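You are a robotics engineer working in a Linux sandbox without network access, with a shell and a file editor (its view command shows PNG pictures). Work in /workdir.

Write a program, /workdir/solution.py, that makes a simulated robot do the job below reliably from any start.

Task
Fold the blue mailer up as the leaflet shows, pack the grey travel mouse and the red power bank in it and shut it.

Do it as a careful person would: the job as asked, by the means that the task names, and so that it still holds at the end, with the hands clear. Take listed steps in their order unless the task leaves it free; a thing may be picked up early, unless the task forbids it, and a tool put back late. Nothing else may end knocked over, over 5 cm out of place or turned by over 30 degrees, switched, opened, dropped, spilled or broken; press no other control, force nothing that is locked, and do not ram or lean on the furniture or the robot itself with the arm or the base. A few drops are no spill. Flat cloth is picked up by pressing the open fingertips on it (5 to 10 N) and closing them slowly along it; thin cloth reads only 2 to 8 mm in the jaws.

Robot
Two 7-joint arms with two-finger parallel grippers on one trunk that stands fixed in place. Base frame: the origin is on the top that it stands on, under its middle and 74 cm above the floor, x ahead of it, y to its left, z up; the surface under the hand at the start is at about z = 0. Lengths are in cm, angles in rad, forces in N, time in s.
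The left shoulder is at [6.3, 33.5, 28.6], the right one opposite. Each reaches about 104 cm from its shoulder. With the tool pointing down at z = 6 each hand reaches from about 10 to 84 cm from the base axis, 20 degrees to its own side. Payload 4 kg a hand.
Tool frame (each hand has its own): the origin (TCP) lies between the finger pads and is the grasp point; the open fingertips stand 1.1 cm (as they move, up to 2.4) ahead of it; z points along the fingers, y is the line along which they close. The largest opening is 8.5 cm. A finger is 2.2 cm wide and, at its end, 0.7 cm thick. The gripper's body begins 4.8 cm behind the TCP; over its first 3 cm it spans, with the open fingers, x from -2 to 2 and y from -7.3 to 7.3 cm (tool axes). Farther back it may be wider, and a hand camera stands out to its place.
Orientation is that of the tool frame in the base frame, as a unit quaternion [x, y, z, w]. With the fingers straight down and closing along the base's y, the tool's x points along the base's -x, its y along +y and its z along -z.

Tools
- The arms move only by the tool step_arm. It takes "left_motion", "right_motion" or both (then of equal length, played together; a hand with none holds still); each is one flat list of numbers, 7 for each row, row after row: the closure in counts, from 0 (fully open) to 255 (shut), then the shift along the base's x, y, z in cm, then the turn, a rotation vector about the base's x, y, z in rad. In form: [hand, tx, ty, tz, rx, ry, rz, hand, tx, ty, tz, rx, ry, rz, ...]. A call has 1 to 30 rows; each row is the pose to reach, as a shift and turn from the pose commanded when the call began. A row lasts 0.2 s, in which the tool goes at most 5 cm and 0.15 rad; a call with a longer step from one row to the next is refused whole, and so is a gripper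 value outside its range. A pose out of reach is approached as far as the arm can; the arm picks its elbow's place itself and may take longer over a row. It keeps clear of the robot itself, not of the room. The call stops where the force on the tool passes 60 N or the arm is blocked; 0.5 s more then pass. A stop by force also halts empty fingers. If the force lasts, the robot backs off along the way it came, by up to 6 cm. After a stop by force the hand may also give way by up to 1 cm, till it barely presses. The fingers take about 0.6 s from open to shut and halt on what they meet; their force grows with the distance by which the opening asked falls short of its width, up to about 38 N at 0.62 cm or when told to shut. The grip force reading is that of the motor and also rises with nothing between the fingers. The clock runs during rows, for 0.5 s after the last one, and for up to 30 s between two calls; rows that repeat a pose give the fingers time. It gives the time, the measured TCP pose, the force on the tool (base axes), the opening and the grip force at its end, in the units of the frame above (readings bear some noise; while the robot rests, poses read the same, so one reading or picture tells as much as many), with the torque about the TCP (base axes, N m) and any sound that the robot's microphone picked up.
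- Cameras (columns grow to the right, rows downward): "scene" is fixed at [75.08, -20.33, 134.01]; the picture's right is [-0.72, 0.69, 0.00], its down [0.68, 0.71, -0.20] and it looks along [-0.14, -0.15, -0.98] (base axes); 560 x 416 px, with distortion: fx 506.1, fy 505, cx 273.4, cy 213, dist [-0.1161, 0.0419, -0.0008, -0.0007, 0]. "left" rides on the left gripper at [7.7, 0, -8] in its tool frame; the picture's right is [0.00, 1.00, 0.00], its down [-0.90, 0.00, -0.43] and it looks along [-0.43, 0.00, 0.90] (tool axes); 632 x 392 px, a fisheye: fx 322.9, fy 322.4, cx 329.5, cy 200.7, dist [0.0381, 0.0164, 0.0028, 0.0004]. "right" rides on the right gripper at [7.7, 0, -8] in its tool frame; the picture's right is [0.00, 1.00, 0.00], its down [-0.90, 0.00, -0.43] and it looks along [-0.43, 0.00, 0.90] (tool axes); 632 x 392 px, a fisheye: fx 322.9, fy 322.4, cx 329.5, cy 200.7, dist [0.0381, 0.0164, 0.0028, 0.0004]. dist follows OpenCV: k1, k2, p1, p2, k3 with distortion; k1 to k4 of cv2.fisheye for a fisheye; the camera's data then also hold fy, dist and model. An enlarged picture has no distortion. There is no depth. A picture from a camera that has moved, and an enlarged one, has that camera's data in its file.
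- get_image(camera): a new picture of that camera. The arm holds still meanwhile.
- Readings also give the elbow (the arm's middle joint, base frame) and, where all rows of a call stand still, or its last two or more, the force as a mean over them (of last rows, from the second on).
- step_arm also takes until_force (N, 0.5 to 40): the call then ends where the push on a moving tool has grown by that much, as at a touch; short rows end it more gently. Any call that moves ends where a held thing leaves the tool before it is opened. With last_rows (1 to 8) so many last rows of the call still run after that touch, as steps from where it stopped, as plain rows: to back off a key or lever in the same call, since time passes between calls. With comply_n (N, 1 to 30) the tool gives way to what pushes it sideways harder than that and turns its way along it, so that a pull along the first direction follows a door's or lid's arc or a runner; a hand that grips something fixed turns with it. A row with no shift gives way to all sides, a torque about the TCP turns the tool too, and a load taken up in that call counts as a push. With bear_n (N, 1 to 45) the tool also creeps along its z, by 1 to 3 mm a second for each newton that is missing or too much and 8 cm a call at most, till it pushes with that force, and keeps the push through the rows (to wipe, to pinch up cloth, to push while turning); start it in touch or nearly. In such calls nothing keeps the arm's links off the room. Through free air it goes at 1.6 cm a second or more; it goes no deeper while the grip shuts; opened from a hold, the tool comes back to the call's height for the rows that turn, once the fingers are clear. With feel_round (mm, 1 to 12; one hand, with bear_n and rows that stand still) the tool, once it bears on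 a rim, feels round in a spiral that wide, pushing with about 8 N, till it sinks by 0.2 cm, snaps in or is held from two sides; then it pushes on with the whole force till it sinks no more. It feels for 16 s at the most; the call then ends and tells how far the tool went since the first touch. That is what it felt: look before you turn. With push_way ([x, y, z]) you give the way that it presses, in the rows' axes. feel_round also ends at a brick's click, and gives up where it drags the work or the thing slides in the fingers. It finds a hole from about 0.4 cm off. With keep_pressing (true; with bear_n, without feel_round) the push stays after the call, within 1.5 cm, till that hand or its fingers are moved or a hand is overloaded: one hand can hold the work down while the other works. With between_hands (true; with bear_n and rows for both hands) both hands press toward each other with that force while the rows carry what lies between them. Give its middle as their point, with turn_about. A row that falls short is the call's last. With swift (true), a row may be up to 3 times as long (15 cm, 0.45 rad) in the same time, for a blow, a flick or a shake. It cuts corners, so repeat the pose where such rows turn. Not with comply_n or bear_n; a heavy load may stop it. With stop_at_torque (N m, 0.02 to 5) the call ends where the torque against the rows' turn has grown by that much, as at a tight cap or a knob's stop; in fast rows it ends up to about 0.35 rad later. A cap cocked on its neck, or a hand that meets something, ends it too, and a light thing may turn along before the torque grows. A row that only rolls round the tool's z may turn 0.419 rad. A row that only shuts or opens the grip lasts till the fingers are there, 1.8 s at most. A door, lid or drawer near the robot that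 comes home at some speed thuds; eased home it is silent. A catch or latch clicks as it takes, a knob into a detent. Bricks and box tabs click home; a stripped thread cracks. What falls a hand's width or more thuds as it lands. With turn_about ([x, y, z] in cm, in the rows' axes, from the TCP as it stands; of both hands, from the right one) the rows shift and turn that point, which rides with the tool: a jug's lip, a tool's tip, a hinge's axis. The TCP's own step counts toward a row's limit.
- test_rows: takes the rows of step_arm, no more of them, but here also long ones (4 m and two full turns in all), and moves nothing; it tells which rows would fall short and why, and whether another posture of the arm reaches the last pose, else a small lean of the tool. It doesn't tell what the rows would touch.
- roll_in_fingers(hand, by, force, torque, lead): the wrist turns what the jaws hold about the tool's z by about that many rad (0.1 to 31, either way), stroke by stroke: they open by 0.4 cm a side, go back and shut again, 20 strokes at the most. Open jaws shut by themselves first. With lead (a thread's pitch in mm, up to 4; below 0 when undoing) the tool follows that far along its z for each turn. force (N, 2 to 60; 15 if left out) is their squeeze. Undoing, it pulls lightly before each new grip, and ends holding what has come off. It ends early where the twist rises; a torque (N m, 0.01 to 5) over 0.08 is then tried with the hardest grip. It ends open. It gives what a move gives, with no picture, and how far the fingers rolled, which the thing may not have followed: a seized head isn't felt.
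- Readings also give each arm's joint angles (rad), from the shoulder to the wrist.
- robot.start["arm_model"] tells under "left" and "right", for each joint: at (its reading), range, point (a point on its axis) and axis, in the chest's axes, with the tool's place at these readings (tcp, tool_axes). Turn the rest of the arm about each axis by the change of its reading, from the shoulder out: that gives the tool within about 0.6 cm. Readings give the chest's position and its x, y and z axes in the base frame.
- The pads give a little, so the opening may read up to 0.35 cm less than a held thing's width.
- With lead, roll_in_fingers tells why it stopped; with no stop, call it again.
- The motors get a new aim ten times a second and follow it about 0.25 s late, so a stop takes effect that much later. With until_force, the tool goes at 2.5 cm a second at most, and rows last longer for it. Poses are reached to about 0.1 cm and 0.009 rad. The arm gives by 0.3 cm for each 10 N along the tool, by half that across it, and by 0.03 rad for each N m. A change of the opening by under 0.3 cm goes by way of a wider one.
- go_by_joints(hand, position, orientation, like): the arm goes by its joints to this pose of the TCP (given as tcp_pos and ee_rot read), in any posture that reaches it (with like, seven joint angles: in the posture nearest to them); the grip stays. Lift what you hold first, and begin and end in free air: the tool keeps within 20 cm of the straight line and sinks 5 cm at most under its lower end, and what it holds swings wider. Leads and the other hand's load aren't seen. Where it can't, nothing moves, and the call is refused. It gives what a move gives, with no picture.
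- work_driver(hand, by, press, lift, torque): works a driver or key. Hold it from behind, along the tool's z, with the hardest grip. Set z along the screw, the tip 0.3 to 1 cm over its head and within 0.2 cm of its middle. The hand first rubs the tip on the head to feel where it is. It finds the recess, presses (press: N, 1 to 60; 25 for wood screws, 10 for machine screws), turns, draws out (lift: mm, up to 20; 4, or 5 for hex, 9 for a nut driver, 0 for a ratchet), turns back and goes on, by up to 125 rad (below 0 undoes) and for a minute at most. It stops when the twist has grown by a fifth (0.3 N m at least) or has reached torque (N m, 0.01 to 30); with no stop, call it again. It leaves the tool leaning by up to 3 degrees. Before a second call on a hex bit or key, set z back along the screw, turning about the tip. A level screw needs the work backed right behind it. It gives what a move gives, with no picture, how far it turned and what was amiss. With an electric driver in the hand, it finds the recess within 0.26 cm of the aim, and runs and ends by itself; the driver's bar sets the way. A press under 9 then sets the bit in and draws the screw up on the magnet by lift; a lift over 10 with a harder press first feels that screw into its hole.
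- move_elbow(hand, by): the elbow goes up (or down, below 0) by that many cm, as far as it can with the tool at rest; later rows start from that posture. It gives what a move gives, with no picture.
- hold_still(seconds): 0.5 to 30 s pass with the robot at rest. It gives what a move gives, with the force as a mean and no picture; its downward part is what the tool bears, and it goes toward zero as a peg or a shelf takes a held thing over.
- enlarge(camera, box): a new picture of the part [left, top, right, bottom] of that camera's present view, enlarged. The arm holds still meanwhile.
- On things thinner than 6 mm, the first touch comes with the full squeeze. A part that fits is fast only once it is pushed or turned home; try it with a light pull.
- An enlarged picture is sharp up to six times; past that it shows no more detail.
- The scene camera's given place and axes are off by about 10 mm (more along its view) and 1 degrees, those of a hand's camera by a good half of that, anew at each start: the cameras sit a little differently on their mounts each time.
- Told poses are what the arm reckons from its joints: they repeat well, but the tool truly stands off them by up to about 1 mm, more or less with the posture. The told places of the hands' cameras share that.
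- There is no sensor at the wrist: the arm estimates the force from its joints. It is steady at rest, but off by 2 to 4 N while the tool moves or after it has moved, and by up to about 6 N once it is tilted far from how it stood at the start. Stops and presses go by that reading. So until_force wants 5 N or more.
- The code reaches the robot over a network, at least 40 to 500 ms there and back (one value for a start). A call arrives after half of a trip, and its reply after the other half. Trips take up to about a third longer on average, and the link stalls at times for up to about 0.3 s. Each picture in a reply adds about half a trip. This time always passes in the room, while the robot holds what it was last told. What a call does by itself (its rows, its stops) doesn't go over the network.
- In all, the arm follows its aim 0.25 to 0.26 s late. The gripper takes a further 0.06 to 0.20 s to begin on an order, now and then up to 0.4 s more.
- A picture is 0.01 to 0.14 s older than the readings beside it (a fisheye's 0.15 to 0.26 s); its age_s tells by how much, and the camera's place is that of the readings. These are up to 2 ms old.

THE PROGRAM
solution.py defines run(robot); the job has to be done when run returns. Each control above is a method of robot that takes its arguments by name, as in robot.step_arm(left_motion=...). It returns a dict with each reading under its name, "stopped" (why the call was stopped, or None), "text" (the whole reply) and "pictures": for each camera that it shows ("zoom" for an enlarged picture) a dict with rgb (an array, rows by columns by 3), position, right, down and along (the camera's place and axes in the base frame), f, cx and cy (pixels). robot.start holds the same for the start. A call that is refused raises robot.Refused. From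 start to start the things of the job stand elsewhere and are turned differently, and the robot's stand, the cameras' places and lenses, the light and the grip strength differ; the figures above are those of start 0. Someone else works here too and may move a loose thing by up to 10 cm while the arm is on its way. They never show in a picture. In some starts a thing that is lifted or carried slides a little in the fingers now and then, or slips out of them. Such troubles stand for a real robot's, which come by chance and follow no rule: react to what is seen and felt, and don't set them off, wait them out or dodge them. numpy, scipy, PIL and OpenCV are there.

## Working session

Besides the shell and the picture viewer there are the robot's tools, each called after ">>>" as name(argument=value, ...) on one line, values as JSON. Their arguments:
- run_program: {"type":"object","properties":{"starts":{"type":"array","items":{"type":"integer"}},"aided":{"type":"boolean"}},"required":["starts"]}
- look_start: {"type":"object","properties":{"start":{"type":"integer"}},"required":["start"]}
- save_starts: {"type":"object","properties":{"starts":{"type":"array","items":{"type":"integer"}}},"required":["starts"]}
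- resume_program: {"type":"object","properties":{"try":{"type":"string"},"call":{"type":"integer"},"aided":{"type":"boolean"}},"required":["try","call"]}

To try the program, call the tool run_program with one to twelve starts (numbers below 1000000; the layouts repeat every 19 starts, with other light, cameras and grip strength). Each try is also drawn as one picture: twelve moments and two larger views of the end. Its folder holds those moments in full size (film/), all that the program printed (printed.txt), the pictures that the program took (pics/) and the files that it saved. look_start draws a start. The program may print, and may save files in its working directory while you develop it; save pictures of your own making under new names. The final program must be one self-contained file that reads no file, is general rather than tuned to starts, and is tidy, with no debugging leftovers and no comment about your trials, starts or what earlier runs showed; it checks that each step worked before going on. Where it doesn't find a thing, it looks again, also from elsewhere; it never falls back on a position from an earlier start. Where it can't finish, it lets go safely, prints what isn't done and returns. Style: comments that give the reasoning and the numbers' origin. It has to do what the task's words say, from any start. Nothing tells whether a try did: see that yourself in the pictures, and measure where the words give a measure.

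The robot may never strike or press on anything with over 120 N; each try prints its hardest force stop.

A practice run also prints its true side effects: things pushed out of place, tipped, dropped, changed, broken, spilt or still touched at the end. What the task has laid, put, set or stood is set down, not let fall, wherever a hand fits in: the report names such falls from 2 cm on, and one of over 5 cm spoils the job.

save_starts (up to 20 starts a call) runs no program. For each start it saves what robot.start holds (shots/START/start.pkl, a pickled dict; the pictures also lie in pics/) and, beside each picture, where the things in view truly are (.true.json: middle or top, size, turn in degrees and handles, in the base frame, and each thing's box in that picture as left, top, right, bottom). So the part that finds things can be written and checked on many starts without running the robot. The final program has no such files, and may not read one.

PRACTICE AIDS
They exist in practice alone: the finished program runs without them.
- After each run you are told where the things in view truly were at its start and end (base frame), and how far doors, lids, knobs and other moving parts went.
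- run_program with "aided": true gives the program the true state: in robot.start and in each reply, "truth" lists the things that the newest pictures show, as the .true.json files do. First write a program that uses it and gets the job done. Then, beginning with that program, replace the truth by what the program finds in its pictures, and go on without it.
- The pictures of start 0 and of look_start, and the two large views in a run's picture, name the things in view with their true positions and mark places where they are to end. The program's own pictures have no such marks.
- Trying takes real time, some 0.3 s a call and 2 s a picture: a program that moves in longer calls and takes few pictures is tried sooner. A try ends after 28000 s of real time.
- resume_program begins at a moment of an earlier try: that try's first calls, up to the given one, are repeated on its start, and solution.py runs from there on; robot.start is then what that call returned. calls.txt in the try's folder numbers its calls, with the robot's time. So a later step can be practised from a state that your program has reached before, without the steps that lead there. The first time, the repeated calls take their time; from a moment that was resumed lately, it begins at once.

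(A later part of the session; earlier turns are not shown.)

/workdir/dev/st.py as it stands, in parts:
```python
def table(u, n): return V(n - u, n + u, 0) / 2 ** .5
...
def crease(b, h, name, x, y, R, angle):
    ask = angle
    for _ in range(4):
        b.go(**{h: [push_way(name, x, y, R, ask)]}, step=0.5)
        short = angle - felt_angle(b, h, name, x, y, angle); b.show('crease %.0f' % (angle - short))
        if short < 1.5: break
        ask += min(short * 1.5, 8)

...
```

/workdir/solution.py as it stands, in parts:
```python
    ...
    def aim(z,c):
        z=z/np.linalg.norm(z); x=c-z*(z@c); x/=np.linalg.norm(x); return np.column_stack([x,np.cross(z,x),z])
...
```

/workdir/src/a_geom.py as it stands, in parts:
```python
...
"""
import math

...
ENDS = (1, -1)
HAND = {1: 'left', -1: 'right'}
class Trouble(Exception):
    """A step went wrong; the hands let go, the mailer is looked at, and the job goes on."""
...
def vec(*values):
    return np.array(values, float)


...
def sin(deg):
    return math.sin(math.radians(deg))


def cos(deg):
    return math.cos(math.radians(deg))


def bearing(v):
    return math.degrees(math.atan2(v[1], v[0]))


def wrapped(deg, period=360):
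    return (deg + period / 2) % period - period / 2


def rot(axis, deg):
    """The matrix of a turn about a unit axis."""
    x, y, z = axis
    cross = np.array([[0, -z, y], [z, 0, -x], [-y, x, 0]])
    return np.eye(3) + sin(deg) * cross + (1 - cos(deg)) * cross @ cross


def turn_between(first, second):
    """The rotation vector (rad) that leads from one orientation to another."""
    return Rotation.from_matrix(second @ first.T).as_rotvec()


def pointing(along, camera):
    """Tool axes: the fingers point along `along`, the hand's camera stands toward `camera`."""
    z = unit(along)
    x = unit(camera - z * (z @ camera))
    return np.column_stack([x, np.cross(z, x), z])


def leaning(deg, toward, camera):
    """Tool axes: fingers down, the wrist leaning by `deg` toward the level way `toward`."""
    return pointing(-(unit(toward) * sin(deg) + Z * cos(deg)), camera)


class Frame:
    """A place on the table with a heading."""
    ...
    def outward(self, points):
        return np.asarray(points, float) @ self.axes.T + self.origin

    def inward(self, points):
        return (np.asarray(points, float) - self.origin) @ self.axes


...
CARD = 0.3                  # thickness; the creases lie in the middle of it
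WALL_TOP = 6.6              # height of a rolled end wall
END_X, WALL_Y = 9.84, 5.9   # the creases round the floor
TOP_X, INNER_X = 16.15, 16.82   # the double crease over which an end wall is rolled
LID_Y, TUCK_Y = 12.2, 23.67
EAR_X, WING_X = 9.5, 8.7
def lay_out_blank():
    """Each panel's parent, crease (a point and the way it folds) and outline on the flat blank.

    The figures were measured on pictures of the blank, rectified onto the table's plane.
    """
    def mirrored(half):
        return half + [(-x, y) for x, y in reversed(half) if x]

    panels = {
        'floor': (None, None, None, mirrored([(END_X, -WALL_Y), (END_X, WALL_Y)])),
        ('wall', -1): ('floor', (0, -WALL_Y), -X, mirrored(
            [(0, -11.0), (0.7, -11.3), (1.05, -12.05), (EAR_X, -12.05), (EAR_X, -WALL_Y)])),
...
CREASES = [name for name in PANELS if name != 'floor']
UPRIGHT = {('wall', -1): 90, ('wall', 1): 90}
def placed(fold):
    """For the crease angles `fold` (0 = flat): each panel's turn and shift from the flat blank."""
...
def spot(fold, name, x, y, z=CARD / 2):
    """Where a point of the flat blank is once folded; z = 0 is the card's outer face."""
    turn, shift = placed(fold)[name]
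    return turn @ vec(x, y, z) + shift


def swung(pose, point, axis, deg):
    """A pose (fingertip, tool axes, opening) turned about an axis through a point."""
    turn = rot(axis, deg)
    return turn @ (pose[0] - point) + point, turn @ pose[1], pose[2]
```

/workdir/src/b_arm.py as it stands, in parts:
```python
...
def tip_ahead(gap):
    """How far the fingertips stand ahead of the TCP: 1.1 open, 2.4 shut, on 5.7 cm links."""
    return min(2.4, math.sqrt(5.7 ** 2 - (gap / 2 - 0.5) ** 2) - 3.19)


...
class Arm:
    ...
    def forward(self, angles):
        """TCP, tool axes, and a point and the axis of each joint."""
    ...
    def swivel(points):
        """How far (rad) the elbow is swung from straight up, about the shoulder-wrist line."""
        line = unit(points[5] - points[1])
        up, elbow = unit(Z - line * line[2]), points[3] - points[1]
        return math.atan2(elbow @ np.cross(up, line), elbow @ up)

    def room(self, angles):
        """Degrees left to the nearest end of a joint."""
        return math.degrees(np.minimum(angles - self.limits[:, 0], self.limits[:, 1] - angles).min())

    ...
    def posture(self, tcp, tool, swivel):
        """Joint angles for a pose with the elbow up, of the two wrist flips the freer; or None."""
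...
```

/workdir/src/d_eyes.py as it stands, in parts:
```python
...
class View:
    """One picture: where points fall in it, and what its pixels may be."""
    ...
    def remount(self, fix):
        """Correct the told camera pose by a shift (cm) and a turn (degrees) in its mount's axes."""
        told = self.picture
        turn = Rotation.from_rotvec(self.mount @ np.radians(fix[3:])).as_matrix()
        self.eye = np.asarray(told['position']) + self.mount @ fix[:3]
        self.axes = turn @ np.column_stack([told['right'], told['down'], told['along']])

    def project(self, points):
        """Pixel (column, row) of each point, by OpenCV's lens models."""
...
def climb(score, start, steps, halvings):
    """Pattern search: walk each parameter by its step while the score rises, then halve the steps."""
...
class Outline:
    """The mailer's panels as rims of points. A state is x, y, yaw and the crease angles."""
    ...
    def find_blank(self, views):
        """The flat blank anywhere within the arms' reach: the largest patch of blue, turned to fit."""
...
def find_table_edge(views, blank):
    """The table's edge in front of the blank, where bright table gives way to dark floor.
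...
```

```bash
cd /workdir; for r in 019 023 025 038 046; do echo == $r; grep -v ">>" runs/${r}_*/printed.txt | cut -c1-175 | head -24; done | cut -c1-175 | head -100
```

```text
== 019
pushed:  |M 0.0,0.0,0.2 y+0 t0 |L 14.1,-6.4,28.7 F-1,-1,0 g8.5 s-2 |R 0.8,31.6,4.0 F1,0,1 g8.5 s-13
MARK pushed 8 t21
press:  |M 0.0,0.0,0.2 y+0 t0 |L 14.1,-6.4,28.7 F-1,-3,-1 g8.5 s-2 |R 3.0,3.5,0.8 F3,5,23 g8.5 s-22
under:  |M 0.0,0.0,0.2 y+0 t0 |L 5.0,-11.9,-2.9 F-4,-8,0 g0.0 s25 |R 3.0,3.5,0.8 F3,6,22 g8.5 s-22
f2: fw=134 |M -0.1,-0.1,0.2 y+0 t0 |L 5.0,-3.5,4.0 F-4,-7,1 g0.0 s27 |R 3.0,3.5,0.8 F3,5,23 g8.5 s-22
crease 140: fw=138 lfe=-6 rfe=-6 |M -0.1,-0.1,0.2 y+0 t0 |L 4.9,-3.2,3.7 F-1,-11,4 g0.0 s26 |R 3.0,3.5,0.8 F2,5,22 g8.5 s-22
crease 144: fw=143 lfe=-16 rfe=-16 |M -0.1,-0.1,0.2 y+0 t0 |L 4.9,-2.9,3.5 F2,-12,10 g0.0 s25 |R 3.0,3.5,0.8 F2,5,22 g8.5 s-22
crease 148: fw=146 lfe=-26 rfe=-26 |M -0.1,-0.1,0.2 y+0 t0 |L 4.9,-2.8,3.3 F4,-15,14 g0.0 s24 |R 3.0,3.5,0.8 F2,5,22 g8.5 s-22
crease 149: fw=148 lfe=-31 rfe=-31 |M -0.1,-0.1,0.2 y+0 t0 |L 4.9,-2.7,3.1 F5,-13,16 g0.0 s24 |R 3.0,3.5,0.8 F2,5,22 g8.5 s-22
rel: fw=83 lfe=-13 rfe=-13 |M -0.1,-0.1,0.2 y+0 t0 |L 5.0,-13.0,4.0 F-0,-2,-1 g0.0 s20 |R 3.0,3.5,0.8 F2,5,23 g8.5 s-22
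MARK front 21 t50
pinch:  |M -0.1,-0.1,0.2 y+0 t0 |L 3.5,-6.4,3.4 F0,-2,-2 g0.3 s-11 |R -19.9,20.1,24.9 F0,0,1 g8.5 s-35
lifted: fw=63 |M 0.0,-0.1,2.2 y+0 t4 |L 3.4,-7.3,5.6 F-1,-3,-1 g0.3 s-3 |R -19.9,20.0,24.9 F1,-0,0 g8.5 s-35
carried:  |M 0.1,-0.1,2.2 y+0 t4 |L 3.5,-7.2,5.7 F-3,-4,-1 g0.3 s3 |R -33.8,-0.8,24.9 F0,-0,0 g8.5 s-35
MARK carried 25 t59
under:  |M 0.0,-0.2,2.2 y+0 t4 |L 3.5,-7.3,5.7 F-0,-3,-2 g0.3 s3 |R -5.9,25.6,2.0 F-1,3,1 g0.0 s-20
down: fw=83 |M -0.0,-0.0,0.2 y+0 t0 |L 3.5,-6.4,3.5 F0,-5,0 g0.3 s0 |R -6.0,25.6,2.0 F-1,3,-0 g0.0 s-20
hold:  |M 0.0,0.0,0.2 y+0 t0 |L -0.1,-2.6,0.5 F3,-0,13 g8.5 s-28 |R -6.0,25.6,2.0 F0,2,-1 g0.0 s-20
MARK hold 31 t80
== 023
tilted: fw=38 |M 0.0,-0.3,7.5 y+0 t10 |L 3.4,-9.0,8.1 F-2,-2,-0 g0.3 s13 |R -33.1,5.6,24.9 F1,0,1 g8.5 s-35
  elbow n -30.68136323568429
under: fw=35 |M 0.0,-0.3,7.3 y+0 t7 |L 3.4,-9.0,8.1 F-2,-4,1 g0.3 s13 |R -4.9,25.5,5.7 F-2,4,-1 g0.0 s-43
  elbow n -30.752073913802946
down: bw=3 fw=106 l=3 |M 0.0,-0.1,1.3 y+0 t11 |L 3.5,-5.6,3.5 F-0,-5,2 g0.3 s-7 |R -5.0,25.5,5.7 F-1,4,-2 g0.0 s-43
  elbow n -30.752073913802946
let go: fw=78 |M 0.4,0.9,1.4 y+1 t12 |L 6.9,-4.9,10.6 F-3,-2,-2 g4.0 s-10 |R -5.0,25.5,5.7 F0,4,-2 g0.0 s-43
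  elbow n -30.766216049426685
hold: bw=10 l=7 rbe=3 rfe=-11 row=4 rwt=3 |M 0.5,0.4,1.6 y+2 t7 |L 14.6,-0.0,1.2 F2,-2,24 g8.5 s55 |R -5.0,25.5,5.7 F-1,3,-3 g0.0 s-43
MARK hold 33 t78
b60: bw=53 fw=76 l=10 rbe=-0 row=2 |M 0.0,0.0,0.6 y+0 t3 |L 14.0,-1.0,1.1 F2,-2,21 g8.5 s55 |R -5.0,17.0,16.5 F-1,4,-3 g0.0 s-44
b105: bw=99 l=8 |M 0.0,0.0,0.3 y+0 t1 |L 14.0,-1.0,1.1 F2,-1,21 g8.5 s55 |R -4.5,2.2,19.5 F-1,4,-0 g0.0 s-43
slid: bw=120 l=1 rbe=-2 row=-0 |M 0.0,0.0,0.2 y+0 t0 |L 14.0,-1.0,1.1 F1,-1,21 g8.5 s55 |R -4.0,4.2,5.2 F-1,3,3 g0.0 s-39
b140: bw=136 rbe=-9 |M -0.1,-0.1,0.2 y+0 t0 |L 14.0,-1.0,1.1 F1,-2,21 g8.5 s55 |R -4.0,2.8,4.3 F-0,5,3 g0.0 s-39
crease 144: bw=140 lbe=-6 rbe=-11 |M -0.2,-0.3,0.2 y+1 t0 |L 14.0,-1.0,1.1 F-1,-2,20 g8.5 s55 |R -4.0,2.3,4.0 F-1,9,9 g0.0 s-39
crease 149: bw=144 lbe=-14 rbe=-15 |M -0.2,-0.3,0.2 y+1 t0 |L 14.0,-1.0,1.1 F-1,-3,19 g8.5 s55 |R -4.0,2.0,3.7 F-2,12,13 g0.0 s-40
rel: bw=75 lbe=-4 rbe=-4 |M -0.2,-0.3,0.2 y+1 t0 |L 14.0,-1.0,1.1 F0,-2,19 g8.5 s55 |R -22.0,8.9,14.0 F0,3,-0 g0.0 s-35
free: rwt=1 |M 0.4,-0.3,0.2 y+1 t0 |L 22.1,-0.0,12.0 F-1,-3,-2 g8.5 s43 |R -22.0,8.9,14.0 F0,3,-0 g0.0 s-35
MARK back 42 t98
== 025
pinch:  |M 0.1,-0.1,0.2 y+0 t0 |L 3.5,-6.8,3.4 F-1,-3,-1 g0.3 s11 q87,-28,29,47 |R -24.6,5.7,23.3 F0,1,0 g0.0 s-43 q34,1,117,32
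let go: bw=69 |M 0.0,-0.0,0.2 y+0 t0 |L 7.8,-9.0,12.1 F-0,-2,0 g4.0 s15 q58,-17,64,57
MARK turned 51 t112
hold:  |M -0.2,-0.1,0.2 y+0 t0 |L 2.0,-0.7,0.7 F5,-1,14 g4.1 s15 q86,-16,20,58
back165: bw=63 lbe=165 |M -0.2,-0.2,0.2 y+0 t0 |R -6.3,4.7,2.7 F-2,0,1 g0.0 s-39 q107,-6,46,34
  elbow n -29.549992385785814
rel: lbe=84 |M -0.2,-0.2,0.2 y+0 t0 |R -22.1,0.0,9.0 F-0,1,-0 g0.0 s-38 q78,-3,78,34
front165: fw=68 lfe=159 |M -0.2,-0.2,0.2 y+0 t0 |R -6.3,-4.3,2.5 F-3,4,1 g0.0 s-40 q91,-7,54,29
  elbow n -29.627774131716343
rel: lfe=81 |M -0.2,-0.2,0.2 y+0 t0 |R -22.1,0.0,9.0 F0,0,-1 g0.0 s-38 q78,-3,78,34
MARK ears1 64 t144
hold:  |M 0.0,0.0,0.2 y+0 t0 |L 22.2,-0.4,16.0 F-2,-2,-1 g4.0 s13 q107,-23,34,75 |R -2.2,-0.5,0.7 F-4,6,24 g4.1 s-46 q109,32,36,73
back165: rbe=162 |M 0.0,0.0,0.2 y+0 t0 |L 6.3,4.8,2.8 F1,-7,0 g0.0 s22 q114,-130,26,95
rel: rbe=83 |M 0.0,0.0,0.2 y+0 t0 |L 22.1,-0.1,9.0 F-1,-3,1 g0.0 s26 q121,-85,23,67
front165: rfe=164 |M 0.0,0.0,0.2 y+0 t0 |L 6.3,-4.6,2.6 F2,-2,1 g0.0 s32 q99,-87,14,61
rel: fw=65 rfe=84 |M 0.0,0.0,0.2 y+0 t0 |L 22.0,-0.1,9.0 F0,-2,0 g0.0 s26 q121,-85,22,66
  STOP stopped in row 3 (right hand): the held thing left the tool; the commanded pose is now the measured one
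MARK ears2 77 t177
== 038
pinch:  |M 0.0,0.0,0.2 y+0 t0 |L 26.0,-0.0,1.1 F0,-3,1 g0.0 s30 q122,-95,21,91 |R -3.5,-7.2,3.1 F-0,2,0 g0.3 s-50 q65,23,83,72
lifted: fw=63 low=3 |M -0.1,-0.1,1.6 y+0 t6 |R -3.9,-7.3,4.5 F-1,2,-1 g0.3 s-53 q63,21,85,76
under:  |M -0.1,-0.1,1.7 y+0 t6 |L 20.7,-0.1,1.1 F2,-3,0 g0.0 s30 q120,-107,21,95
down: low=1 riw=6 row=12 rwt=7 |M 0.0,0.0,0.2 y+0 t0 |R -3.5,-7.3,3.1 F-4,2,10 g0.3 s-50 q64,23,83,72
raise: fw=65 rbe=89 rfe=89 riw=-4 row=89 rwt=2 |M -0.1,-0.1,0.2 y+1 t0 |L 10.1,-0.1,6.3 F1,-4,-1 g0.0 s39 q114,-113,35,104
backed: rbe=83 rfe=84 row=45 |M -0.1,-0.1,0.2 y+0 t0 |L 15.1,-0.1,3.4 F-1,-4,1 g0.0 s38 q116,-105,37,105
let go:  |M -0.1,0.0,0.2 y+0 t0 |R -20.0,-4.9,20.0 F-0,1,0 g4.0 s-53 q75,19,81,94
MARK outer1 89 t199
  elbow n -29.92475897981469
pinch: bw=67 row=43 |M -6.8,0.9,5.6 y-30 t67 |L 3.5,-7.4,3.1 F1,-1,0 g0.0 s12 q41,-26,73,56 |R -25.9,0.1,1.1 F-1,2,-0 g0.0 s-38 q69,1,79,39
  elbow n -29.92475897981469
lifted:  |M -6.8,0.9,5.6 y-30 t67 |L 3.9,-7.3,4.5 F1,-4,-0 g0.0 s15 q49,-29,67,63
  elbow n -29.06915977457896
under:  |M -6.8,0.9,5.6 y-30 t67 |R -20.8,0.1,1.2 F-2,2,0 g0.0 s-38 q78,-1,71,37
  elbow n -29.06915977457896
down:  |M -6.8,0.9,5.6 y-30 t67 |L 3.5,-7.4,2.6 F2,-5,4 g0.0 s12 q41,-26,73,57
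  elbow n -30.059109268240128
raise:  |M -6.8,0.9,5.6 y-30 t67 |R -9.9,0.1,6.2 F-2,3,0 g0.0 s-47 q85,-10,72,38
  elbow n -30.695505371308023
backed:  |M -6.8,0.9,5.6 y-30 t67 |R -15.0,0.2,3.4 F-2,2,-1 g0.0 s-46 q75,-8,79,40
  elbow n -30.681363235684294
let go:  |M -6.7,1.0,5.6 y-30 t67 |L 20.1,-5.0,19.9 F0,-4,-0 g4.0 s8 q96,-28,44,78
MARK outer2 100 t224
  elbow n -30.681363235684294
== 046
resumed:  |M 0.0,0.1,0.2 y+0 t0
beside:  |M 0.0,0.1,0.2 y+0 t0 |L 18.9,5.8,22.4 F0,-4,1 g4.0 s-17 q135,-103,99,175
pinch: l=2 |M 0.0,0.1,0.2 y+0 t0 |L 5.1,5.9,20.5 F-1,-4,0 g0.3 s-11 q124,-125,88,167
turned: l=-5 rlw=-5 tf=114 |M -0.2,-0.6,0.2 y-2 t0 |L 5.1,4.1,17.1 F3,4,4 g0.3 s3 q108,-109,89,65 |R -9.6,-0.3,2.9 F-4,-6,8 g1.0 s7 q110,-15,36,16
rel: l=-2 rlw=-1 tf=58 |M 0.1,0.1,0.2 y+0 t0 |L 18.9,2.1,20.5 F-3,-4,-0 g3.0 s-11 q120,-95,96,116 |R -9.4,-0.0,2.9 F1,-1,10 g1.0 s7 q112,-14,35,16
wing165: l=1 rlw=167 tf=41 |M -0.1,-0.2,0.3 y-1 t1 |L 5.3,5.5,11.6 F3,-4,0 g1.1 s92 q120,-38,-29,133 |R -9.7,-0.2,2.9 F-2,-3,8 g1.0 s7 q112,-14,34,16
flat: rlw=172 |M -0.1,-0.2,0.3 y+0 t1 |L 5.1,5.8,11.7 F7,-4,1 g0.8 s93 q120,-38,-30,133
eased: rlw=93 |M 0.1,0.1,0.2 y+0 t0 |L 10.0,4.0,11.6 F-2,-5,1 g4.2 s89 q122,-42,-24,137 |R -9.4,-0.0,2.9 F0,0,6 g1.0 s7 q112,-14,34,16
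rel: tf=45 |M 0.1,0.1,0.2 y+0 t0 |L 21.1,3.9,16.1 F-0,-4,-2 g5.2 s74 q130,-50,-7,139
hold:  |M 0.0,0.0,0.2 y+0 t0 |L 9.5,-2.5,3.0 F-1,-3,5 g1.0 s58 q33,-140,-94,123 |R -19.2,-6.1,14.0 F0,0,0 g2.5 s8 q95,-10,56,24
  elbow raised -30 -27
wing165: llw=163 |M 0.2,-0.1,0.2 y+0 t1 |L 9.7,-2.6,2.9 F2,-4,6 g1.0 s58 q33,-140,-94,123 |R -5.2,5.4,11.6 F-4,1,-1 g1.3 s-16 q109,-40,70,156
flat: llw=172 l=-1 |M 0.1,-0.0,0.3 y+0 t1 |R -5.0,5.7,11.7 F-4,2,-1 g0.8 s-16 q110,-41,69,156
eased: llw=92 |M 0.0,0.0,0.2 y+0 t0 |R -9.9,4.0,11.6 F-1,2,-1 g4.3 s-14 q101,-37,77,154
rel: l=1 |M 0.0,0.1,0.2 y+0 t0 |R -21.1,3.9,16.1 F-0,3,-1 g5.2 s-12 q84,-31,95,148
```

```bash
cd /workdir; sed -i 's/^import math$/import math\nimport re/' src/a_geom.py; cat > src/c_hands.py <<'E'
class Hands:
    """Moves the hands. A pose is (fingertips' middle, tool axes, opening), given in `frame`."""

    def __init__(self, robot):
        self.robot, self.now, self.frame = robot, robot.start, Frame()
        self.arms = {s: Arm(robot.start, HAND[s]) for s in ENDS}
        # step_arm takes shifts from the pose last commanded, so that pose is kept track of.
        self.aim = {s: self.measured(s) for s in ENDS}
        self.gap = {s: min(FULL, self.opening(s)) for s in ENDS}
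        self.clicks = 0

    def measured(self, s):
        return vec(*self.now[HAND[s] + '_tcp_pos']), Rotation.from_quat(self.now[HAND[s] + '_ee_rot']).as_matrix()

    def opening(self, s):
        return self.now[HAND[s] + '_finger_gap']

    def joints(self, s):
        return vec(*self.now[HAND[s] + '_joint angles'])

    def force(self, s):
        return vec(*self.now[HAND[s] + '_contact_force']) @ self.frame.axes

    def pose(self, s, measured=False):
        tcp, axes = self.measured(s) if measured else self.aim[s]
        return self.frame.inward(tcp + axes[:, 2] * tip_ahead(self.gap[s])), self.frame.axes.T @ axes, self.gap[s]

    def tcp(self, pose):
        """The TCP's place and axes in the base frame for a pose."""
        axes = self.frame.axes @ pose[1]
        return self.frame.outward(pose[0]) - axes[:, 2] * tip_ahead(pose[2]), axes

    def balls(self):
        return np.vstack([self.arms[s].balls(self.joints(s), min(FULL, self.opening(s))) for s in ENDS])

    def call(self, control, **arguments):
        try:
            self.now = getattr(self.robot, control)(**arguments)
        except self.robot.Refused as refusal:
            raise Trouble(f'{control} was refused: {refusal}') from refusal
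        self.clicks += sum(line.count('click') for line in self.now['text'].splitlines()
                           if line.startswith('heard'))
        return self.now['stopped']

    def rows(self, s, way, step, turn):
        """A way cut into rows of at most `step` cm and `turn` rad."""
        rows, (tip, axes, gap) = [], self.pose(s)
        for next_tip, next_axes, next_gap in way:
            shift, swing = vec(*next_tip) - tip, turn_between(axes, next_axes)
            count = math.ceil(max(np.linalg.norm(shift) / step, np.linalg.norm(swing) / turn,
                                  abs(next_gap - gap) / 2.5, 0.5) - 1e-6)
            rows += [(tip + shift * t, Rotation.from_rotvec(swing * t).as_matrix() @ axes,
                      gap + (next_gap - gap) * t) for t in np.arange(1, count + 1) / count]
            tip, axes, gap = rows[-1]
        return rows

    def move(self, ways, step=3.0, turn=0.12, carrying=False, **options):
        """Lead one or both hands along their ways. True if a touch (until_force) ended the move."""
        if -1 in ways:
            self.keep_elbow_up()
        rows = {s: self.rows(s, way, step, turn) for s, way in ways.items()}
        while any(rows.values()):
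            count, motions = min(30, max(map(len, rows.values()))), {}
            for s in rows:
                part = (rows[s] + (rows[s][-1:] or [self.pose(s)]) * count)[:count]
                (from_tcp, from_axes), motion = self.aim[s], []
                for pose in part:
                    tcp, axes = self.aim[s] = self.tcp(pose)
                    motion += [round(255 * (1 - pose[2] / FULL)), *(tcp - from_tcp), *turn_between(from_axes, axes)]
                motions[HAND[s] + '_motion'], self.gap[s] = [float(x) for x in motion], part[-1][2]
            stopped = self.call('step_arm', **motions, **options)
            for s in ENDS:
                if stopped or (s in rows and ('bear_n' in options or self.astray(s))):
                    self.aim[s] = self.measured(s)
            if not stopped:
                rows = {s: rows[s][count:] for s in rows}
                continue
            row = re.search(r'row (\d+)', stopped)
            done = min(count, int(row.group(1)) if row else count) - 1
            for s in rows:
                self.gap[s] = rows[s][min(done, len(rows[s]) - 1)][2] if rows[s] else self.gap[s]
            if 'left the tool' in stopped and not carrying:
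                # Card that slides off a finger counts as a lost load; that does no harm.
                rows = {s: self.rows(s, rows[s][done:] or rows[s][-1:], step, turn) for s in rows}
            elif 'until_force' in options and not re.search('blocked|limit|left the tool', stopped):
                return True
            else:
                raise Trouble(stopped.split(';')[0])
        return False

    def astray(self, s):
        """Whether a hand is farther from its aim than its give (0.03 cm a newton) explains.

        The robot's own aim has then changed too: a row fell short, or a press had been kept up.
        """
        (tcp, axes), (aim, aim_axes) = self.measured(s), self.aim[s]
        load = np.linalg.norm(self.force(s))
        return (np.linalg.norm(tcp - aim) > 0.3 + 0.06 * load
                or np.linalg.norm(turn_between(axes, aim_axes)) > 0.03 + 0.006 * load)

    def keep_elbow_up(self):
        """The right elbow tends to swing out behind, toward the partition at the table's back."""
        arm = self.arms[-1]
        if math.degrees(arm.swivel(arm.forward(self.joints(-1))[2])) < -22:
            self.call('move_elbow', hand=HAND[-1], by=6)

    def travel(self, s, pose, swivel=0):
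        """Go to a pose in free air and take the elbow-up posture there, as rows let it drift."""
        arm, (tcp, axes) = self.arms[s], self.tcp(pose)
        angles = arm.posture(tcp, axes, swivel)
        if angles is None or arm.room(angles) < 0:
            raise Trouble(f'the {HAND[s]} arm has no posture for the pose wanted')
        stopped = self.call('go_by_joints', hand=HAND[s], position=tcp.tolist(), like=angles.tolist(),
                            orientation=Rotation.from_matrix(axes).as_quat().tolist())
        self.aim[s] = self.measured(s)
        if stopped:
            self.aim[-s] = self.measured(-s)
            raise Trouble(stopped.split(';')[0])

    def settle(self, poses):
        """Lead the hands to poses in free air; an arm whose posture has drifted gets a fresh one."""
        self.move({s: [pose] for s, pose in poses.items()}, step=4, turn=0.14)
        for s, pose in poses.items():
            angles = self.arms[s].posture(*self.tcp(pose), 0)
            if angles is not None and np.abs(angles - self.joints(s)).max() > math.radians(45):
                self.travel(s, pose)


E
cat > src/e_sight.py <<'E'
class Eyes:
    """Takes pictures, and keeps what is known of the cameras' mounting errors."""

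    def __init__(self, robot, hands):
        self.robot, self.hands, self.outline = robot, hands, Outline()
        self.fixes = {camera: np.zeros(6) for camera in ('scene', 'left', 'right')}
        self.overview = self.view('scene', robot.start['pictures']['scene'])

    def view(self, camera, picture):
        mount = np.eye(3) if camera == 'scene' else self.hands.measured(1 if camera == 'left' else -1)[1]
        view = View(camera, picture, mount, self.hands.balls())
        view.remount(self.fixes[camera])
        return view

    def take(self, camera):
        return self.view(camera, self.robot.get_image(camera=camera)['pictures'][camera])

    def close_up(self, middle, half):
        """The scene camera's picture of what lies within `half` cm of a point."""
        self.overview.remount(self.fixes['scene'])
        corners = self.overview.project(middle + half * np.array([X, -X, Y, -Y]))
        size = self.overview.rgb.shape[1::-1]
        low, high = np.clip(corners.min(0), 0, size), np.clip(corners.max(0), 0, size)
        if (high - low).min() < 40:
            return self.take('scene')
        box = [int(x) for x in (*low, *high)]
        return self.view('scene', self.robot.enlarge(camera='scene', box=box)['pictures']['zoom'])

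    def all_views(self, middle, half=32):
        # The scene comes first: a hand camera's picture lags, and the arm has by then come to rest.
        return [self.close_up(middle, half), self.take('left'), self.take('right')]

    def read_mailer(self, views, box, fold, doubtful, known):
        """The mailer's place and crease angles, or None if no shape of it explains the views.

        `fold` is what is expected. The `doubtful` creases may be anywhere, the `known` ones are
        held by the box itself, those that were never bent stay flat, and the rest may have crept.
        """
        outline = self.outline
        state = np.r_[box.origin[:2], box.yaw, [fold[name] for name in CREASES]]
        spread = np.r_[5, 5, 10, [0 if name in known else 10 if name in doubtful or abs(fold[name]) > 8 else 2
                                  for name in CREASES]]
        steps = np.where(spread == 10, 8.0, 0.0)
        steps[:3] = 2, 2, 4

        def cover(trial):
            # A crease that the views don't show stays as expected: a pixel for each degree off.
            return outline.cover(views, trial) - np.abs(trial - expected)[3:].sum()

        expected = state
        for thorough in (False, True):
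            if thorough:
                # Someone may have moved it, or a crease may have given way.
                doubtful = [name for name in CREASES if name not in known]
                starts = [state + np.r_[dx, dy, turn, np.zeros(len(CREASES))] for dx in range(-12, 13, 6)
                          for dy in range(-12, 13, 6) for turn in (-40, -20, 0, 20, 40)]
                state = max(starts, key=cover)
            state = climb(cover, state, steps[:3], 2)[0]
            for name in [name for name in CREASES if name in doubtful]:
                i = 3 + CREASES.index(name)
                state = max([state] + [np.r_[state[:i], angle, state[i + 1:]] for angle in range(0, 121, 10)],
                            key=cover)
            state = climb(cover, state, steps, 3)[0]
            state, tally = outline.fit(views, state, spread, self.fixes)
            self.tally = tally
            in_view, fitting = tally.sum(0)
            if fitting > max(60, 0.75 * in_view):
                return Frame(state[:2], state[2]), dict(zip(CREASES, state[3:]))
        return None


E
cat > src/f_fold.py <<'E'
# ------------------------------------------------------------------------------- folding

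# Creases spring back to about half of the angle that they were bent to, so each is overbent.
# With the wall in the way of its ears, 148 degrees is as far as a long wall goes.
WALL_OVERBEND, EAR_OVERBEND, TUCK_OVERBEND = 148, 165, 110

# Places for the work, as x along the table's edge, y in from it, and heading against it. Both
# arms reach them with room in their joints. In the first, the right hand gets under the lid
# from the side. In the second, the mailer's ends face the two arms.
BACK_FOLD_PLACE, WORK_PLACE = (-47, 11, -12), (-48, 15.5, -40)


def outer_face(fold, name, x, y, axes):
    """The pose in which shut fingertips (2.2 by 1.4 cm) touch a panel's outer face."""
    normal = placed(fold)[name][0][:, 2]
    depth = CARD / 2 + 1.1 * abs(normal @ axes[:, 0]) + 0.7 * abs(normal @ axes[:, 1])
    return spot(fold, name, x, y) - normal * depth, axes, 0


def pushing(name, angle, x, y, axes):
    """The same for a panel that hangs on the floor and stands at `angle`."""
    return outer_face({name: angle}, name, x, y, axes)


def backed(pose, distance, gap=None):
    """A pose drawn back along its fingers, maybe with another opening."""
    return pose[0] - distance * pose[1][:, 2], pose[1], pose[2] if gap is None else gap


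def raised(pose, height):
    return pose[0] + Z * height, pose[1], pose[2]


class Folder:
    """The steps of the leaflet. Each begins and ends with both hands clear of the mailer."""

    def __init__(self, robot):
        self.hands = Hands(robot)
        self.eyes = Eyes(robot, self.hands)
        self.move = self.hands.move
        self.box = self.table = None
        self.fold = dict.fromkeys(CREASES, 0.0)
        self.latched = set()

    # ---- looking

    def place(self, box):
        self.box = self.hands.frame = box

    def on_table(self, x, y, heading):
        return Frame(self.table.outward((x, y, 0)), self.table.yaw + heading)

    def lies_at(self, x, y, heading):
        wanted = self.on_table(x, y, heading)
        return np.linalg.norm(self.box.origin - wanted.origin) < 2.5 and abs(wrapped(self.box.yaw - wanted.yaw)) < 6

    def vantage(self, s):
        """Where a hand waits, with its camera on the mailer."""
        if self.fold['wall', 1] > 25:
            return vec(s * 19, -3, 22), leaning(32, s * X, -Y), 4
        if s > 0:
            return vec(20, -2, 22), leaning(35, X, -X), 4
        return vec(-5, 14, 25), leaning(15, Y, -Y), 4

    def look(self, expected=None, stand_back=True):
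        """Measure the mailer; `expected` holds the angles that the last step should have left."""
        expected = expected or {}
        self.fold.update(expected)
        for s in self.latched:
            self.fold.update({**UPRIGHT, ('ear', s, 1): 90, ('ear', s, -1): 90,
                              ('outer', s): 90, ('top', s): 90, ('inner', s): 90})
        known = [name for name in CREASES for s in self.latched
                 if name in UPRIGHT or name[:2] in (('ear', s), ('outer', s), ('top', s), ('inner', s))]
        for attempt in range(3 if stand_back else 1):
            if stand_back:
                self.hands.settle({s: backed(self.vantage(s), 5 * attempt) for s in ENDS})
            views = self.eyes.all_views(self.box.outward((0, 4, 4)))
            seen = self.eyes.read_mailer(views, self.box, self.fold, set(expected) - set(known), known)
            if seen:
                self.place(seen[0])
                self.fold = seen[1]
                return
        raise Trouble('the mailer is not to be made out in the pictures')

    def survey(self):
        """Find the blank and the table's edge, and true up the cameras on the blank's outline."""
        eyes, outline = self.eyes, self.eyes.outline
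        spread = np.r_[10, 10, 10, np.zeros(len(CREASES))]
        views = [eyes.view(camera, picture) for camera, picture in self.hands.now.get('pictures', {}).items()]
        views = views or [eyes.take(camera) for camera in eyes.fixes]
        state = outline.find_blank(views)
        state, tally = outline.fit(views, state, spread, eyes.fixes, calibrate=True)
        if tally[:, 1].sum() < 100:
            raise Trouble('the flat mailer is not to be seen')
        self.place(Frame(state[:2], state[2]))
        # Only views rolled against each other tell a camera's own offset from the blank's place.
        for cameras in ({1: Y - 0.5 * X, -1: X - Y}, {1: -X - 0.3 * Y, -1: -X - Y}):
            self.hands.settle({s: (self.vantage(s)[0], pointing(self.vantage(s)[1][:, 2], cameras[s]), FULL)
                               for s in ENDS})
            views += eyes.all_views(self.box.outward((0, 8, 0)), 40)
        state, tally = outline.fit(views, state, spread, eyes.fixes, calibrate=True)
        self.tally = tally
        if np.any(tally[:, 1] + 10 < 0.8 * tally[:, 0]):
            raise Trouble('the views of the flat mailer disagree')
        self.place(Frame(state[:2], state[2]))
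        self.table = find_table_edge(views, self.box)
        if self.table is None:
            raise Trouble("the table's edge is not to be seen")

    # ---- holding

    def pinch_front(self, s):
        """Take the front wall between the fingers of hand s; gives the grip's pose."""
        fold = {('wall', -1): self.fold['wall', -1]}
        wall = placed(fold)['wall', -1][0]
        grip = (spot(fold, ('wall', -1), s * 3.5, -9.25),
                pointing(wall @ rot(Z, s * 25) @ Y, wall @ (-s * X)), 0)
        self.move({s: [backed(grip, 14, 4), backed(grip, 0, 4), grip, grip]})
        if self.hands.opening(s) < 0.12:
            raise Trouble('the fingers missed the front wall')
        return grip

    def release_front(self, s, grip):
        self.move({s: [backed(grip, 0, 4), backed(grip, 0, 4), backed(grip, 12, 4)]})

    def carry(self, pose, place):
        """Bring the mailer, which the left hand holds in `pose`, over a new place."""
        self.move({1: [pose]}, step=1, carrying=True)
        start, end = self.box, self.on_table(*place)
        self.place(end)
        try:
            self.move({1: [pose]}, step=1.5, turn=0.05, carrying=True)
            if self.hands.opening(1) < 0.12:
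                raise Trouble('the mailer slipped out of the fingers')
        except Trouble:
            # It lies under the hand, wherever that has got to.
            tcp, axes = self.hands.measured(1)
            yaw = bearing((axes @ pose[1].T)[:, 0])
            self.place(Frame(tcp + axes[:, 2] * tip_ahead(0) - rot(Z, yaw) @ pose[0], yaw))
            raise

    def hold_end(self, s):
        """Hand s pinches its rolled wall. It leans to the front, out of the lid wing's way."""
        grip = (vec(s * 9.5, -2.5, 3), leaning(20, -Y, -Y), 0)
        self.move({s: [backed(grip, 12, 3.5), backed(grip, 0, 3.5), grip, grip, backed(grip, -0.4)]})
        if self.hands.opening(s) < 0.5:
            raise Trouble('the fingers missed the end wall')
        return [grip, backed(grip, 0, 3), backed(grip, 0, 3), backed(grip, 12, 3)]

    def overbend(self, s, name, x, y, axes):
        """Bend a long wall to WALL_OVERBEND. The arm gives under the load, so it is asked for more."""
        def felt():
            tip, held, _ = self.hands.pose(s, measured=True)
            return min(np.arange(100, 170, 0.5), key=lambda angle: abs(
                (pushing(name, angle, x, y, held)[0] - tip) @ placed({name: angle})[name][0][:, 2]))

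        asked = WALL_OVERBEND
        for _ in range(4):
            self.move({s: [pushing(name, asked, x, y, axes)]}, step=0.5)
            short = WALL_OVERBEND - felt()
            if short < 1.5 or np.linalg.norm(self.hands.force(s)) > 28:
                break
            asked += min(1.5 * short, 8)

    # ---- step 2 of the leaflet: the long walls

    def overhang(self):
        """How far the point at which a finger gets under the front wall is beyond the table."""
        return -self.table.inward(self.box.outward((5, -11, 0)))[1]

    def at_edge(self):
        """Whether the front wall can be got at: over the edge, and within the left arm's reach."""
        return (self.overhang() > 2.2 and self.table.inward(self.box.origin)[0] > -67
                and -9 < wrapped(self.box.yaw - self.table.yaw) < 15)

    def slide_to_edge(self):
        """No finger gets under flat card, so its front wall is pushed out over the table's edge.

        A fingertip stands behind each side flap, next to the back ear: the two steer the blank.
        """
        start = self.box
        heading = np.clip(wrapped(start.yaw - self.table.yaw), -3, 9)
        x, y, _ = self.table.inward(start.origin)
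        end = self.on_table(max(x, -63), min(y, -3.5 - (rot(Z, heading) @ vec(5, -11, 0))[1]), heading)
        # Leaning toward the left arm's side, so that both reach; the tips' low edges skim the table.
        touch = {1: (vec(17.0, 6.25, 1.1 * sin(30) - 0.08), leaning(30, X, -X), 0),
                 -1: (vec(-15.9, 7.1, 0.7 * sin(15) - 0.08), leaning(15, X, -Y), 0)}
        behind = {s: (pose[0] + vec(s * 0.5, 0.9, 0), pose[1], 0) for s, pose in touch.items()}
        self.move({s: [raised(behind[s], 10), raised(behind[s], 1.5)] for s in ENDS})
        self.move({s: [behind[s]] for s in ENDS}, step=0.5)
        count = math.ceil((np.linalg.norm(end.origin - start.origin) + 0.3 * abs(wrapped(end.yaw - start.yaw))) / 0.8)
        ways = {s: [touch[s]] for s in ENDS}
        for t in np.arange(1, count + 1) / count:
            there = Frame(start.origin + t * (end.origin - start.origin), start.yaw + t * wrapped(end.yaw - start.yaw))
            for s, (tip, axes, _) in touch.items():
                ways[s].append((start.inward(there.outward(tip)), start.axes.T @ there.axes @ axes, 0))
        self.move(ways, step=1.5)
        self.place(end)
        self.move({s: [raised(behind[s], 1), raised(behind[s], 10)] for s in ENDS})
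        self.look()

    def fold_front(self):
        """The right hand holds the floor down; the left comes up under the front wall."""
        wall = ('wall', -1)
        hold = (vec(3, 3.5, -0.1), leaning(30, Y, -Y), FULL)
        low, high = (pointing(-vec(0.67, -0.74 * sin(deg), 0.74 * cos(deg)), -X) for deg in (42, 30))
        self.move({-1: [raised(hold, 4)], 1: [(vec(7, -17, 13), high, 0)]})
        self.move({-1: [hold]}, step=0.5)
        self.move({1: [(vec(5, -16, -3), low, 0)]})
        self.move({1: [(vec(5, y, z), low, 0) for y, z in ((-11.3, -2.9), (-11, 0), (-10.3, 1.5), (-9, 2.8), (-7, 3.8))]
                   + [pushing(wall, angle, 5, -10.6, high) for angle in (100, 120, 140)]}, step=0.7)
        self.overbend(1, wall, 5, -10.6, high)
        self.move({1: [pushing(wall, angle, 5, -10.6, high) for angle in range(140, 59, -20)]
                   + [(vec(5, -13, 4), low, 0)]}, step=1.5)
        self.move({-1: [raised(hold, 12)], 1: [(vec(8, -14, 14), high, 0)]})
        self.look({wall: 80})

    def fold_back(self):
        """The left hand lifts the blank by its front wall, so that the right gets under the lid."""
        wall, hinge = ('wall', 1), vec(0, -WALL_Y, 0)
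        level = leaning(80, rot(Z, 5) @ -X, -Y)
        grip = self.pinch_front(1)

        def tipped(angle, height):
            return raised(swung(grip, hinge, X, angle), height)

        # The folded crease is soft: the grip turns by 55 degrees before the lid's end comes up.
        # 6.5 cm up, the blank passes over whatever lies flat on the table.
        self.carry(tipped(55, 6.5), BACK_FOLD_PLACE)
        self.move({-1: [(vec(-18, 20, 24), leaning(45, -X, -Y), 0), (vec(-15, 25, 15), level, 0)]})
        self.move({-1: [(vec(-12, 25.5, 5.7), level, 0), (vec(-5, 25.5, 5.7), level, 0)]})
        self.move({1: [tipped(*how) for how in ((45, 3), (30, 1.5), (10, 0.5), (-13, 0))]}, step=0.7)
        self.release_front(1, tipped(-13, 0))
        # Then it holds the right side flap down, which the lid doesn't sweep over.
        hold = (vec(14.7, 0, 0.1), leaning(50, X, -X), FULL)
        self.move({1: [(vec(18, -5, 14), hold[1], FULL), (vec(18, 0, 10), hold[1], FULL), raised(hold, 5)]})
        self.move({1: [hold]}, step=0.5)
        self.move({-1: [pushing(wall, angle, -5, 25.5, level) for angle in (30, 45, 60)]
                   + [pushing(wall, angle, -4.5, 25.5, leaning(lean, -X, -Y))
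                      for angle, lean in ((75, 75), (90, 70), (105, 65))]}, step=1.5)
        self.look({wall: 100}, stand_back=False)
        # The finger slides down to the wall itself, or the lid's crease would bend instead.
        steep = leaning(55, rot(Z, -30) @ -X, rot(Z, -30) @ -Y)
        self.move({-1: [pushing(wall, 118, -4, 24, steep), pushing(wall, 122, -4, 11, steep)]}, step=1.5)
        self.move({-1: [pushing(wall, angle, -4, 11, steep) for angle in (130, 140)]}, step=0.7)
        self.overbend(-1, wall, -4, 11, steep)
        self.move({-1: [pushing(wall, 140, -4, 11, steep), pushing(wall, 122, -4, 11, steep),
                        pushing(wall, 110, -6, 16, steep), (vec(-14, 11, 12), steep, 0),
                        (vec(-22, 9, 14), steep, 0)]}, step=1.5)
        self.move({1: [(vec(20, 0, 12), hold[1], FULL)]})
        self.look({wall: 72})

    def turn_to_arms(self):
        grip = self.pinch_front(1)
        self.carry(raised(grip, 2.5), WORK_PLACE)
        self.move({1: [grip]}, step=1)
        self.release_front(1, grip)
        self.look()

    # ---- step 3: the ears

    def fold_ears(self, s):
        """Hand s sweeps its two ears round, nearly flat onto their walls; the other holds the floor."""
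        hold = (vec(-s * 4, -0.5, -0.2), leaning(28, -s * X, s * X), 4)
        above = (vec(-s * 12, -0.5, 14), hold[1], 4)
        axes = leaning(50, s * X, -Y)
        self.move({-s: [above, raised(hold, 4)], s: [(vec(s * 22, 0, 13), axes, 0)]})
        self.move({-s: [hold]}, step=0.7)
        for e in (1, -1):
            ear = ('ear', s, e)

            def at(angle):
                return outer_face({('wall', e): self.fold['wall', e], ear: angle}, ear, s * 13.2, e * 7.8, axes)

            self.move({s: [(vec(s * x, e * y, z), axes, 0) for x, y, z in ((19, 3, 9), (18, 10, 7), (13.5, 10, 2))]})
            self.move({s: [at(angle) for angle in range(0, EAR_OVERBEND + 1, 15)]}, step=1)
            self.move({s: [at(140), at(115), at(90), (vec(s * 15, e * 3, 3), axes, 0),
                           (vec(s * 22, 0, 9), axes, 0)]}, step=1.5)
        self.move({-s: [raised(hold, 1.7), above]}, step=2)
        self.look({('ear', s, 1): 83, ('ear', s, -1): 83})

    # ---- step 4: the outer walls

    @staticmethod
    def raising(s, angles):
        """Poses that push a side flap up. The fingers stay near its end till it is steep: lower
        down, its end would catch on the knuckle and bend the inner wall the wrong way."""
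        return [pushing(('outer', s), angle, s * np.interp(angle, (65, 78, 86, 92), (20.5, 19, 18, 17)), 0,
                        leaning(min(70, 25 + 1.5 * angle), s * X, -Y)) for angle in angles]

    def raise_flap(self, s):
        """The other hand tips the mailer by its front wall, so that hand s gets under its flap."""
        axes = leaning(50, s * X, -Y)
        self.move({s: [(vec(s * 26, 0, 16), axes, 0), (vec(s * 26, 0, 1.2), axes, 0)]})
        grip, far = self.pinch_front(-s), vec(-s * END_X, 0, 0)
        self.move({-s: [swung(grip, far, Y, -s * 3), swung(raised(grip, 0.7), far, Y, -s * 6)]}, step=1)
        self.move({s: [(vec(s * 20.8, 0, 1.2), axes, 0)]}, step=1.5)
        self.move({-s: [raised(grip, -0.5)]}, step=0.7)
        self.move({s: self.raising(s, (18, 30, 45, 65, 78, 86, 92))}, step=1)
        self.move({s: self.raising(s, (78, 65, 45, 28)) + [(vec(s * 25, 0, 5), leaning(65, s * X, -Y), 0)]}, step=1.5)
        self.move({s: [(vec(s * 26, 0, 17), axes, 0)], -s: [grip]})
        self.release_front(-s, grip)
        self.look({('outer', s): 42})

    # ---- step 5: the inner walls

    def press_ears(self, s):
        """Hand s presses its two ears down. That stands both long walls up, and pins the mailer."""
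        def on_ears(wall, depth):
            _, y, z = spot({('wall', 1): wall, ('ear', 1, 1): 90}, ('ear', 1, 1), 13.6, 10.93)
            return vec(s * 9.8, 0, z - depth), leaning(0, X, -s * X), 2 * (y - 0.7)

        wall = float(np.clip((self.fold['wall', 1] + self.fold['wall', -1]) / 2, 60, 85))
        self.move({s: [on_ears(wall, -11), on_ears(wall, -3), on_ears(wall, -0.6)]}, step=2)
        self.move({s: [on_ears(wall, -0.6)] * 6}, bear_n=10)
        self.move({s: [on_ears(angle, np.interp(angle, (78, 92), (0.3, 0.6)))
                       for angle in (*np.linspace(wall, 92, 5)[1:], 92)]}, step=0.5)
        self.move({s: [self.hands.pose(s)] * 6}, bear_n=20, keep_pressing=True)
        self.look(UPRIGHT, stand_back=False)
        return [on_ears(92, -6), on_ears(92, -12)]

    def roll_wall(self, s):
        """Hand s stands its flap up and rolls the inner wall over the ears till the tabs click in."""
        def rolling(top, inner, out, lean):
            # One finger keeps the outer wall upright; the other pushes the inner wall, `out` cm
            # from its crease. Starting near the crease makes the top's crease give first.
            fold = {('outer', s): 90, ('top', s): top, ('inner', s): inner}
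            finger = spot(fold, ('inner', s), s * (INNER_X + out), 0, 0)
            gap = max(1.2, (10.05 - s * finger[0]) / cos(lean))
            return finger + gap / 2 * vec(s * cos(lean), 0, -sin(lean)), leaning(lean, s * X, -Y), gap

        def astride(height, gap):
            return vec(s * (10.05 - max(gap, 1) / 2), 0, height), leaning(0, X, -Y), gap

        let_go = self.hold_end(-s) if -s in self.latched else self.press_ears(-s)
        self.move({s: [(vec(s * 26, 0, 17), leaning(50, s * X, -Y), 0), (vec(s * 25, 0, 5), leaning(65, s * X, -Y), 0)]})
        self.move({s: self.raising(s, (25, 45, 65, 78, 86))}, step=1)
        for part in (((5, 0, 1.8, 72), (30, 0, 1.8, 65)), ((60, 0, 2, 55), (85, 5, 2.8, 40)),
                     ((95, 20, 3.3, 20), (95, 35, 4, 5), (95, 52, 5.6, 0))):
            self.move({s: [rolling(*how) for how in part]}, step=0.5)
            if self.hands.force(s)[2] > 25:
                raise Trouble('the inner wall jammed')
        # Squeezed by the tips, deep down, the tabs slide along the floor; a drag then seats them.
        clicks = self.hands.clicks
        self.move({s: [astride(1.3, gap) for gap in (3.5, 3, 2.5, 2, 1.5, 1, 0, 0, 0)]})
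        if self.hands.clicks < clicks + 2:
            self.move({s: [astride(-0.9, 0)]}, step=0.3)
        self.move({s: [astride(1, 0), astride(1, 2.5), astride(1, 2.5), astride(8, 2.5)]})
        if self.hands.clicks > clicks:
            self.move({s: [astride(8, 0), astride(8, 0), astride(WALL_TOP + 0.4, 0)]})
            self.move({s: [astride(WALL_TOP - 0.8, 0)]}, step=0.3)
            self.latched.add(s)
        self.move({s: [astride(9, self.hands.gap[s]), (vec(s * 13, -3, 16), leaning(10, s * X, -Y), 2.5)]})
        self.move({-s: let_go})
        self.look({} if s in self.latched else {('outer', s): 60, ('top', s): 45, ('inner', s): 45})

    # ---- step 6: the lid's flaps

    def crease_tuck(self):
        """The left hand pinches the tuck flap from the side and turns it over."""
        def grip(angle, gap=0):
            fold = {**UPRIGHT, 'tuck': angle}
            flap = placed(fold)['tuck'][0]
            return spot(fold, 'tuck', 5.0, 26.3), pointing(flap @ rot(Z, 8) @ -X, flap @ -Y), gap

        let_go, now = self.hold_end(-1), max(0.0, self.fold['tuck'])
        self.move({1: [backed(grip(now, 4), 15)]})
        self.move({1: [grip(now, 4), grip(now), grip(now)]})
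        self.move({1: [grip(angle) for angle in np.linspace(now, TUCK_OVERBEND, 12)]}, step=1)
        self.move({1: [grip(angle) for angle in (95, 80, 65, 55)]
                   + [grip(55, 3), grip(55, 3), backed(grip(55, 3), 15)]}, step=2)
        self.move({-1: let_go})
        self.look({'tuck': 55})

    def crease_wing(self, s):
        """One open finger of hand s sweeps the wing round while the other backs the lid; then both
        press it flat. Let back slowly, it stays square to the lid."""
        wing, axes = ('wing', s), leaning(68, s * X, Z)

        def sweeping(angle, out=3.8):
            finger = spot({**UPRIGHT, wing: angle}, wing, s * (WING_X + out), 17.4, 0) + Y * 0.7 * max(0, cos(angle))
            gap = max(WALL_Y + CARD / 2 - finger[1], 0 if angle > 90 else 4.2)
            return finger + vec(s * 0.4 * sin(angle), gap / 2, 0), axes, gap

        let_go, (tip, _, gap) = self.hold_end(-s), sweeping(0)
        self.move({s: [(vec(s * 22, 3, 16), axes, gap), (vec(s * 21, 12, 14), axes, gap), (tip + 2.5 * Y, axes, gap)]})
        self.move({s: [sweeping(angle) for angle in range(0, 166, 15)]}, step=0.7)
        self.move({s: [(sweeping(180)[0] * (1, 0, 1) + Y * 5.8, axes, 0)] * 4})
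        self.move({s: [sweeping(angle, 4.2) for angle in (165, 150, 135, 120, 110, 100, 95, 90, 85, 80)]}, step=0.5)
        tip, _, gap = sweeping(80)
        self.move({s: [backed((tip - 0.5 * Y, axes, gap + 1), 12)]})
        self.move({-s: let_go})
        self.look({wing: 90})

    # ---- step 7: the lid

    def shut_lid(self):
        """A fingertip of the right hand leads the tuck flap in behind the front wall, and the lid
        and its wings follow. The left hand stands behind the box, so that it can't slide away."""
        def leading(lid, tuck, lean=0, gap=6.5, behind=0.0):
            # At first the flap meets the fingertip's outer edge, later its pad's, 0.7 cm farther in.
            finger = spot({**UPRIGHT, 'lid': lid, 'tuck': tuck}, 'tuck', 0, TUCK_Y + 2.9, 0)
            finger += Y * (behind + (0.7 if lid + tuck < 90 else 0))
            return finger + vec(0, cos(lean), sin(lean)) * gap / 2, leaning(lean, -Y, -X), gap

        def pressing(lid, gap, lean=0):
            finger = spot({**UPRIGHT, 'lid': lid}, 'lid', 0, TUCK_Y - 5, 0)
            return finger - vec(0, cos(lean), sin(lean)) * gap / 2, leaning(lean, -Y, -X), gap

        # Leaning like this, both fingertips are level with the back wall and the lid clears the hand.
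        axes = pointing(vec(-0.54, -0.54, -0.64), vec(-0.35, 0.76, -0.35))
        stop = [(vec(14, 8, 30), axes, 5), (vec(10, 14, 25), axes, 5), (vec(0, 11, 3.6), axes, 5), (vec(0, 7.2, 3.6), axes, 5)]
        self.hands.travel(1, stop[0], 30)
        self.move({1: stop[1:]})
        start = leading(0, 45)
        self.move({-1: [(vec(-16, 2, 27), start[1], start[2]), raised(start, 4), raised(start, 0.5)]})
        self.move({-1: [leading(*how) for how in ((0, 50), (0, 65), (5, 75), (12, 78), (20, 82), (33, 92))]}, step=0.7)
        self.move({-1: [leading(43, 105, 5, 6, 0.3)]
                   + [leading(lid, tuck, 10, 5.5, 0.7) for lid, tuck in ((52, 122), (60, 118), (67, 113))]
                   + [pressing(70, 5.2, 8), pressing(73, 6.5), pressing(80, 7), pressing(86, 7)]}, step=0.5)
        self.move({-1: [pressing(96, 7)]}, step=0.3)
        self.move({-1: [raised(pressing(90, 7), 6)]}, step=1)
        self.move({1: [stop[2], stop[1]], -1: [(vec(-12, -2, 22), start[1], 7)]})
        self.look({'lid': 90, 'tuck': 90})


E
python3 - <<'E'
import numpy as np
z=np.array([-.54,-.54,-.64]); z/=np.linalg.norm(z); y=np.array([.64,0,-.54]); y-=z*(z@y); y/=np.linalg.norm(y); x=np.cross(y,z); print(x if x[1]>0 else -x)
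E
```

```text
[-0.34949075  0.84040779 -0.41421126]
```

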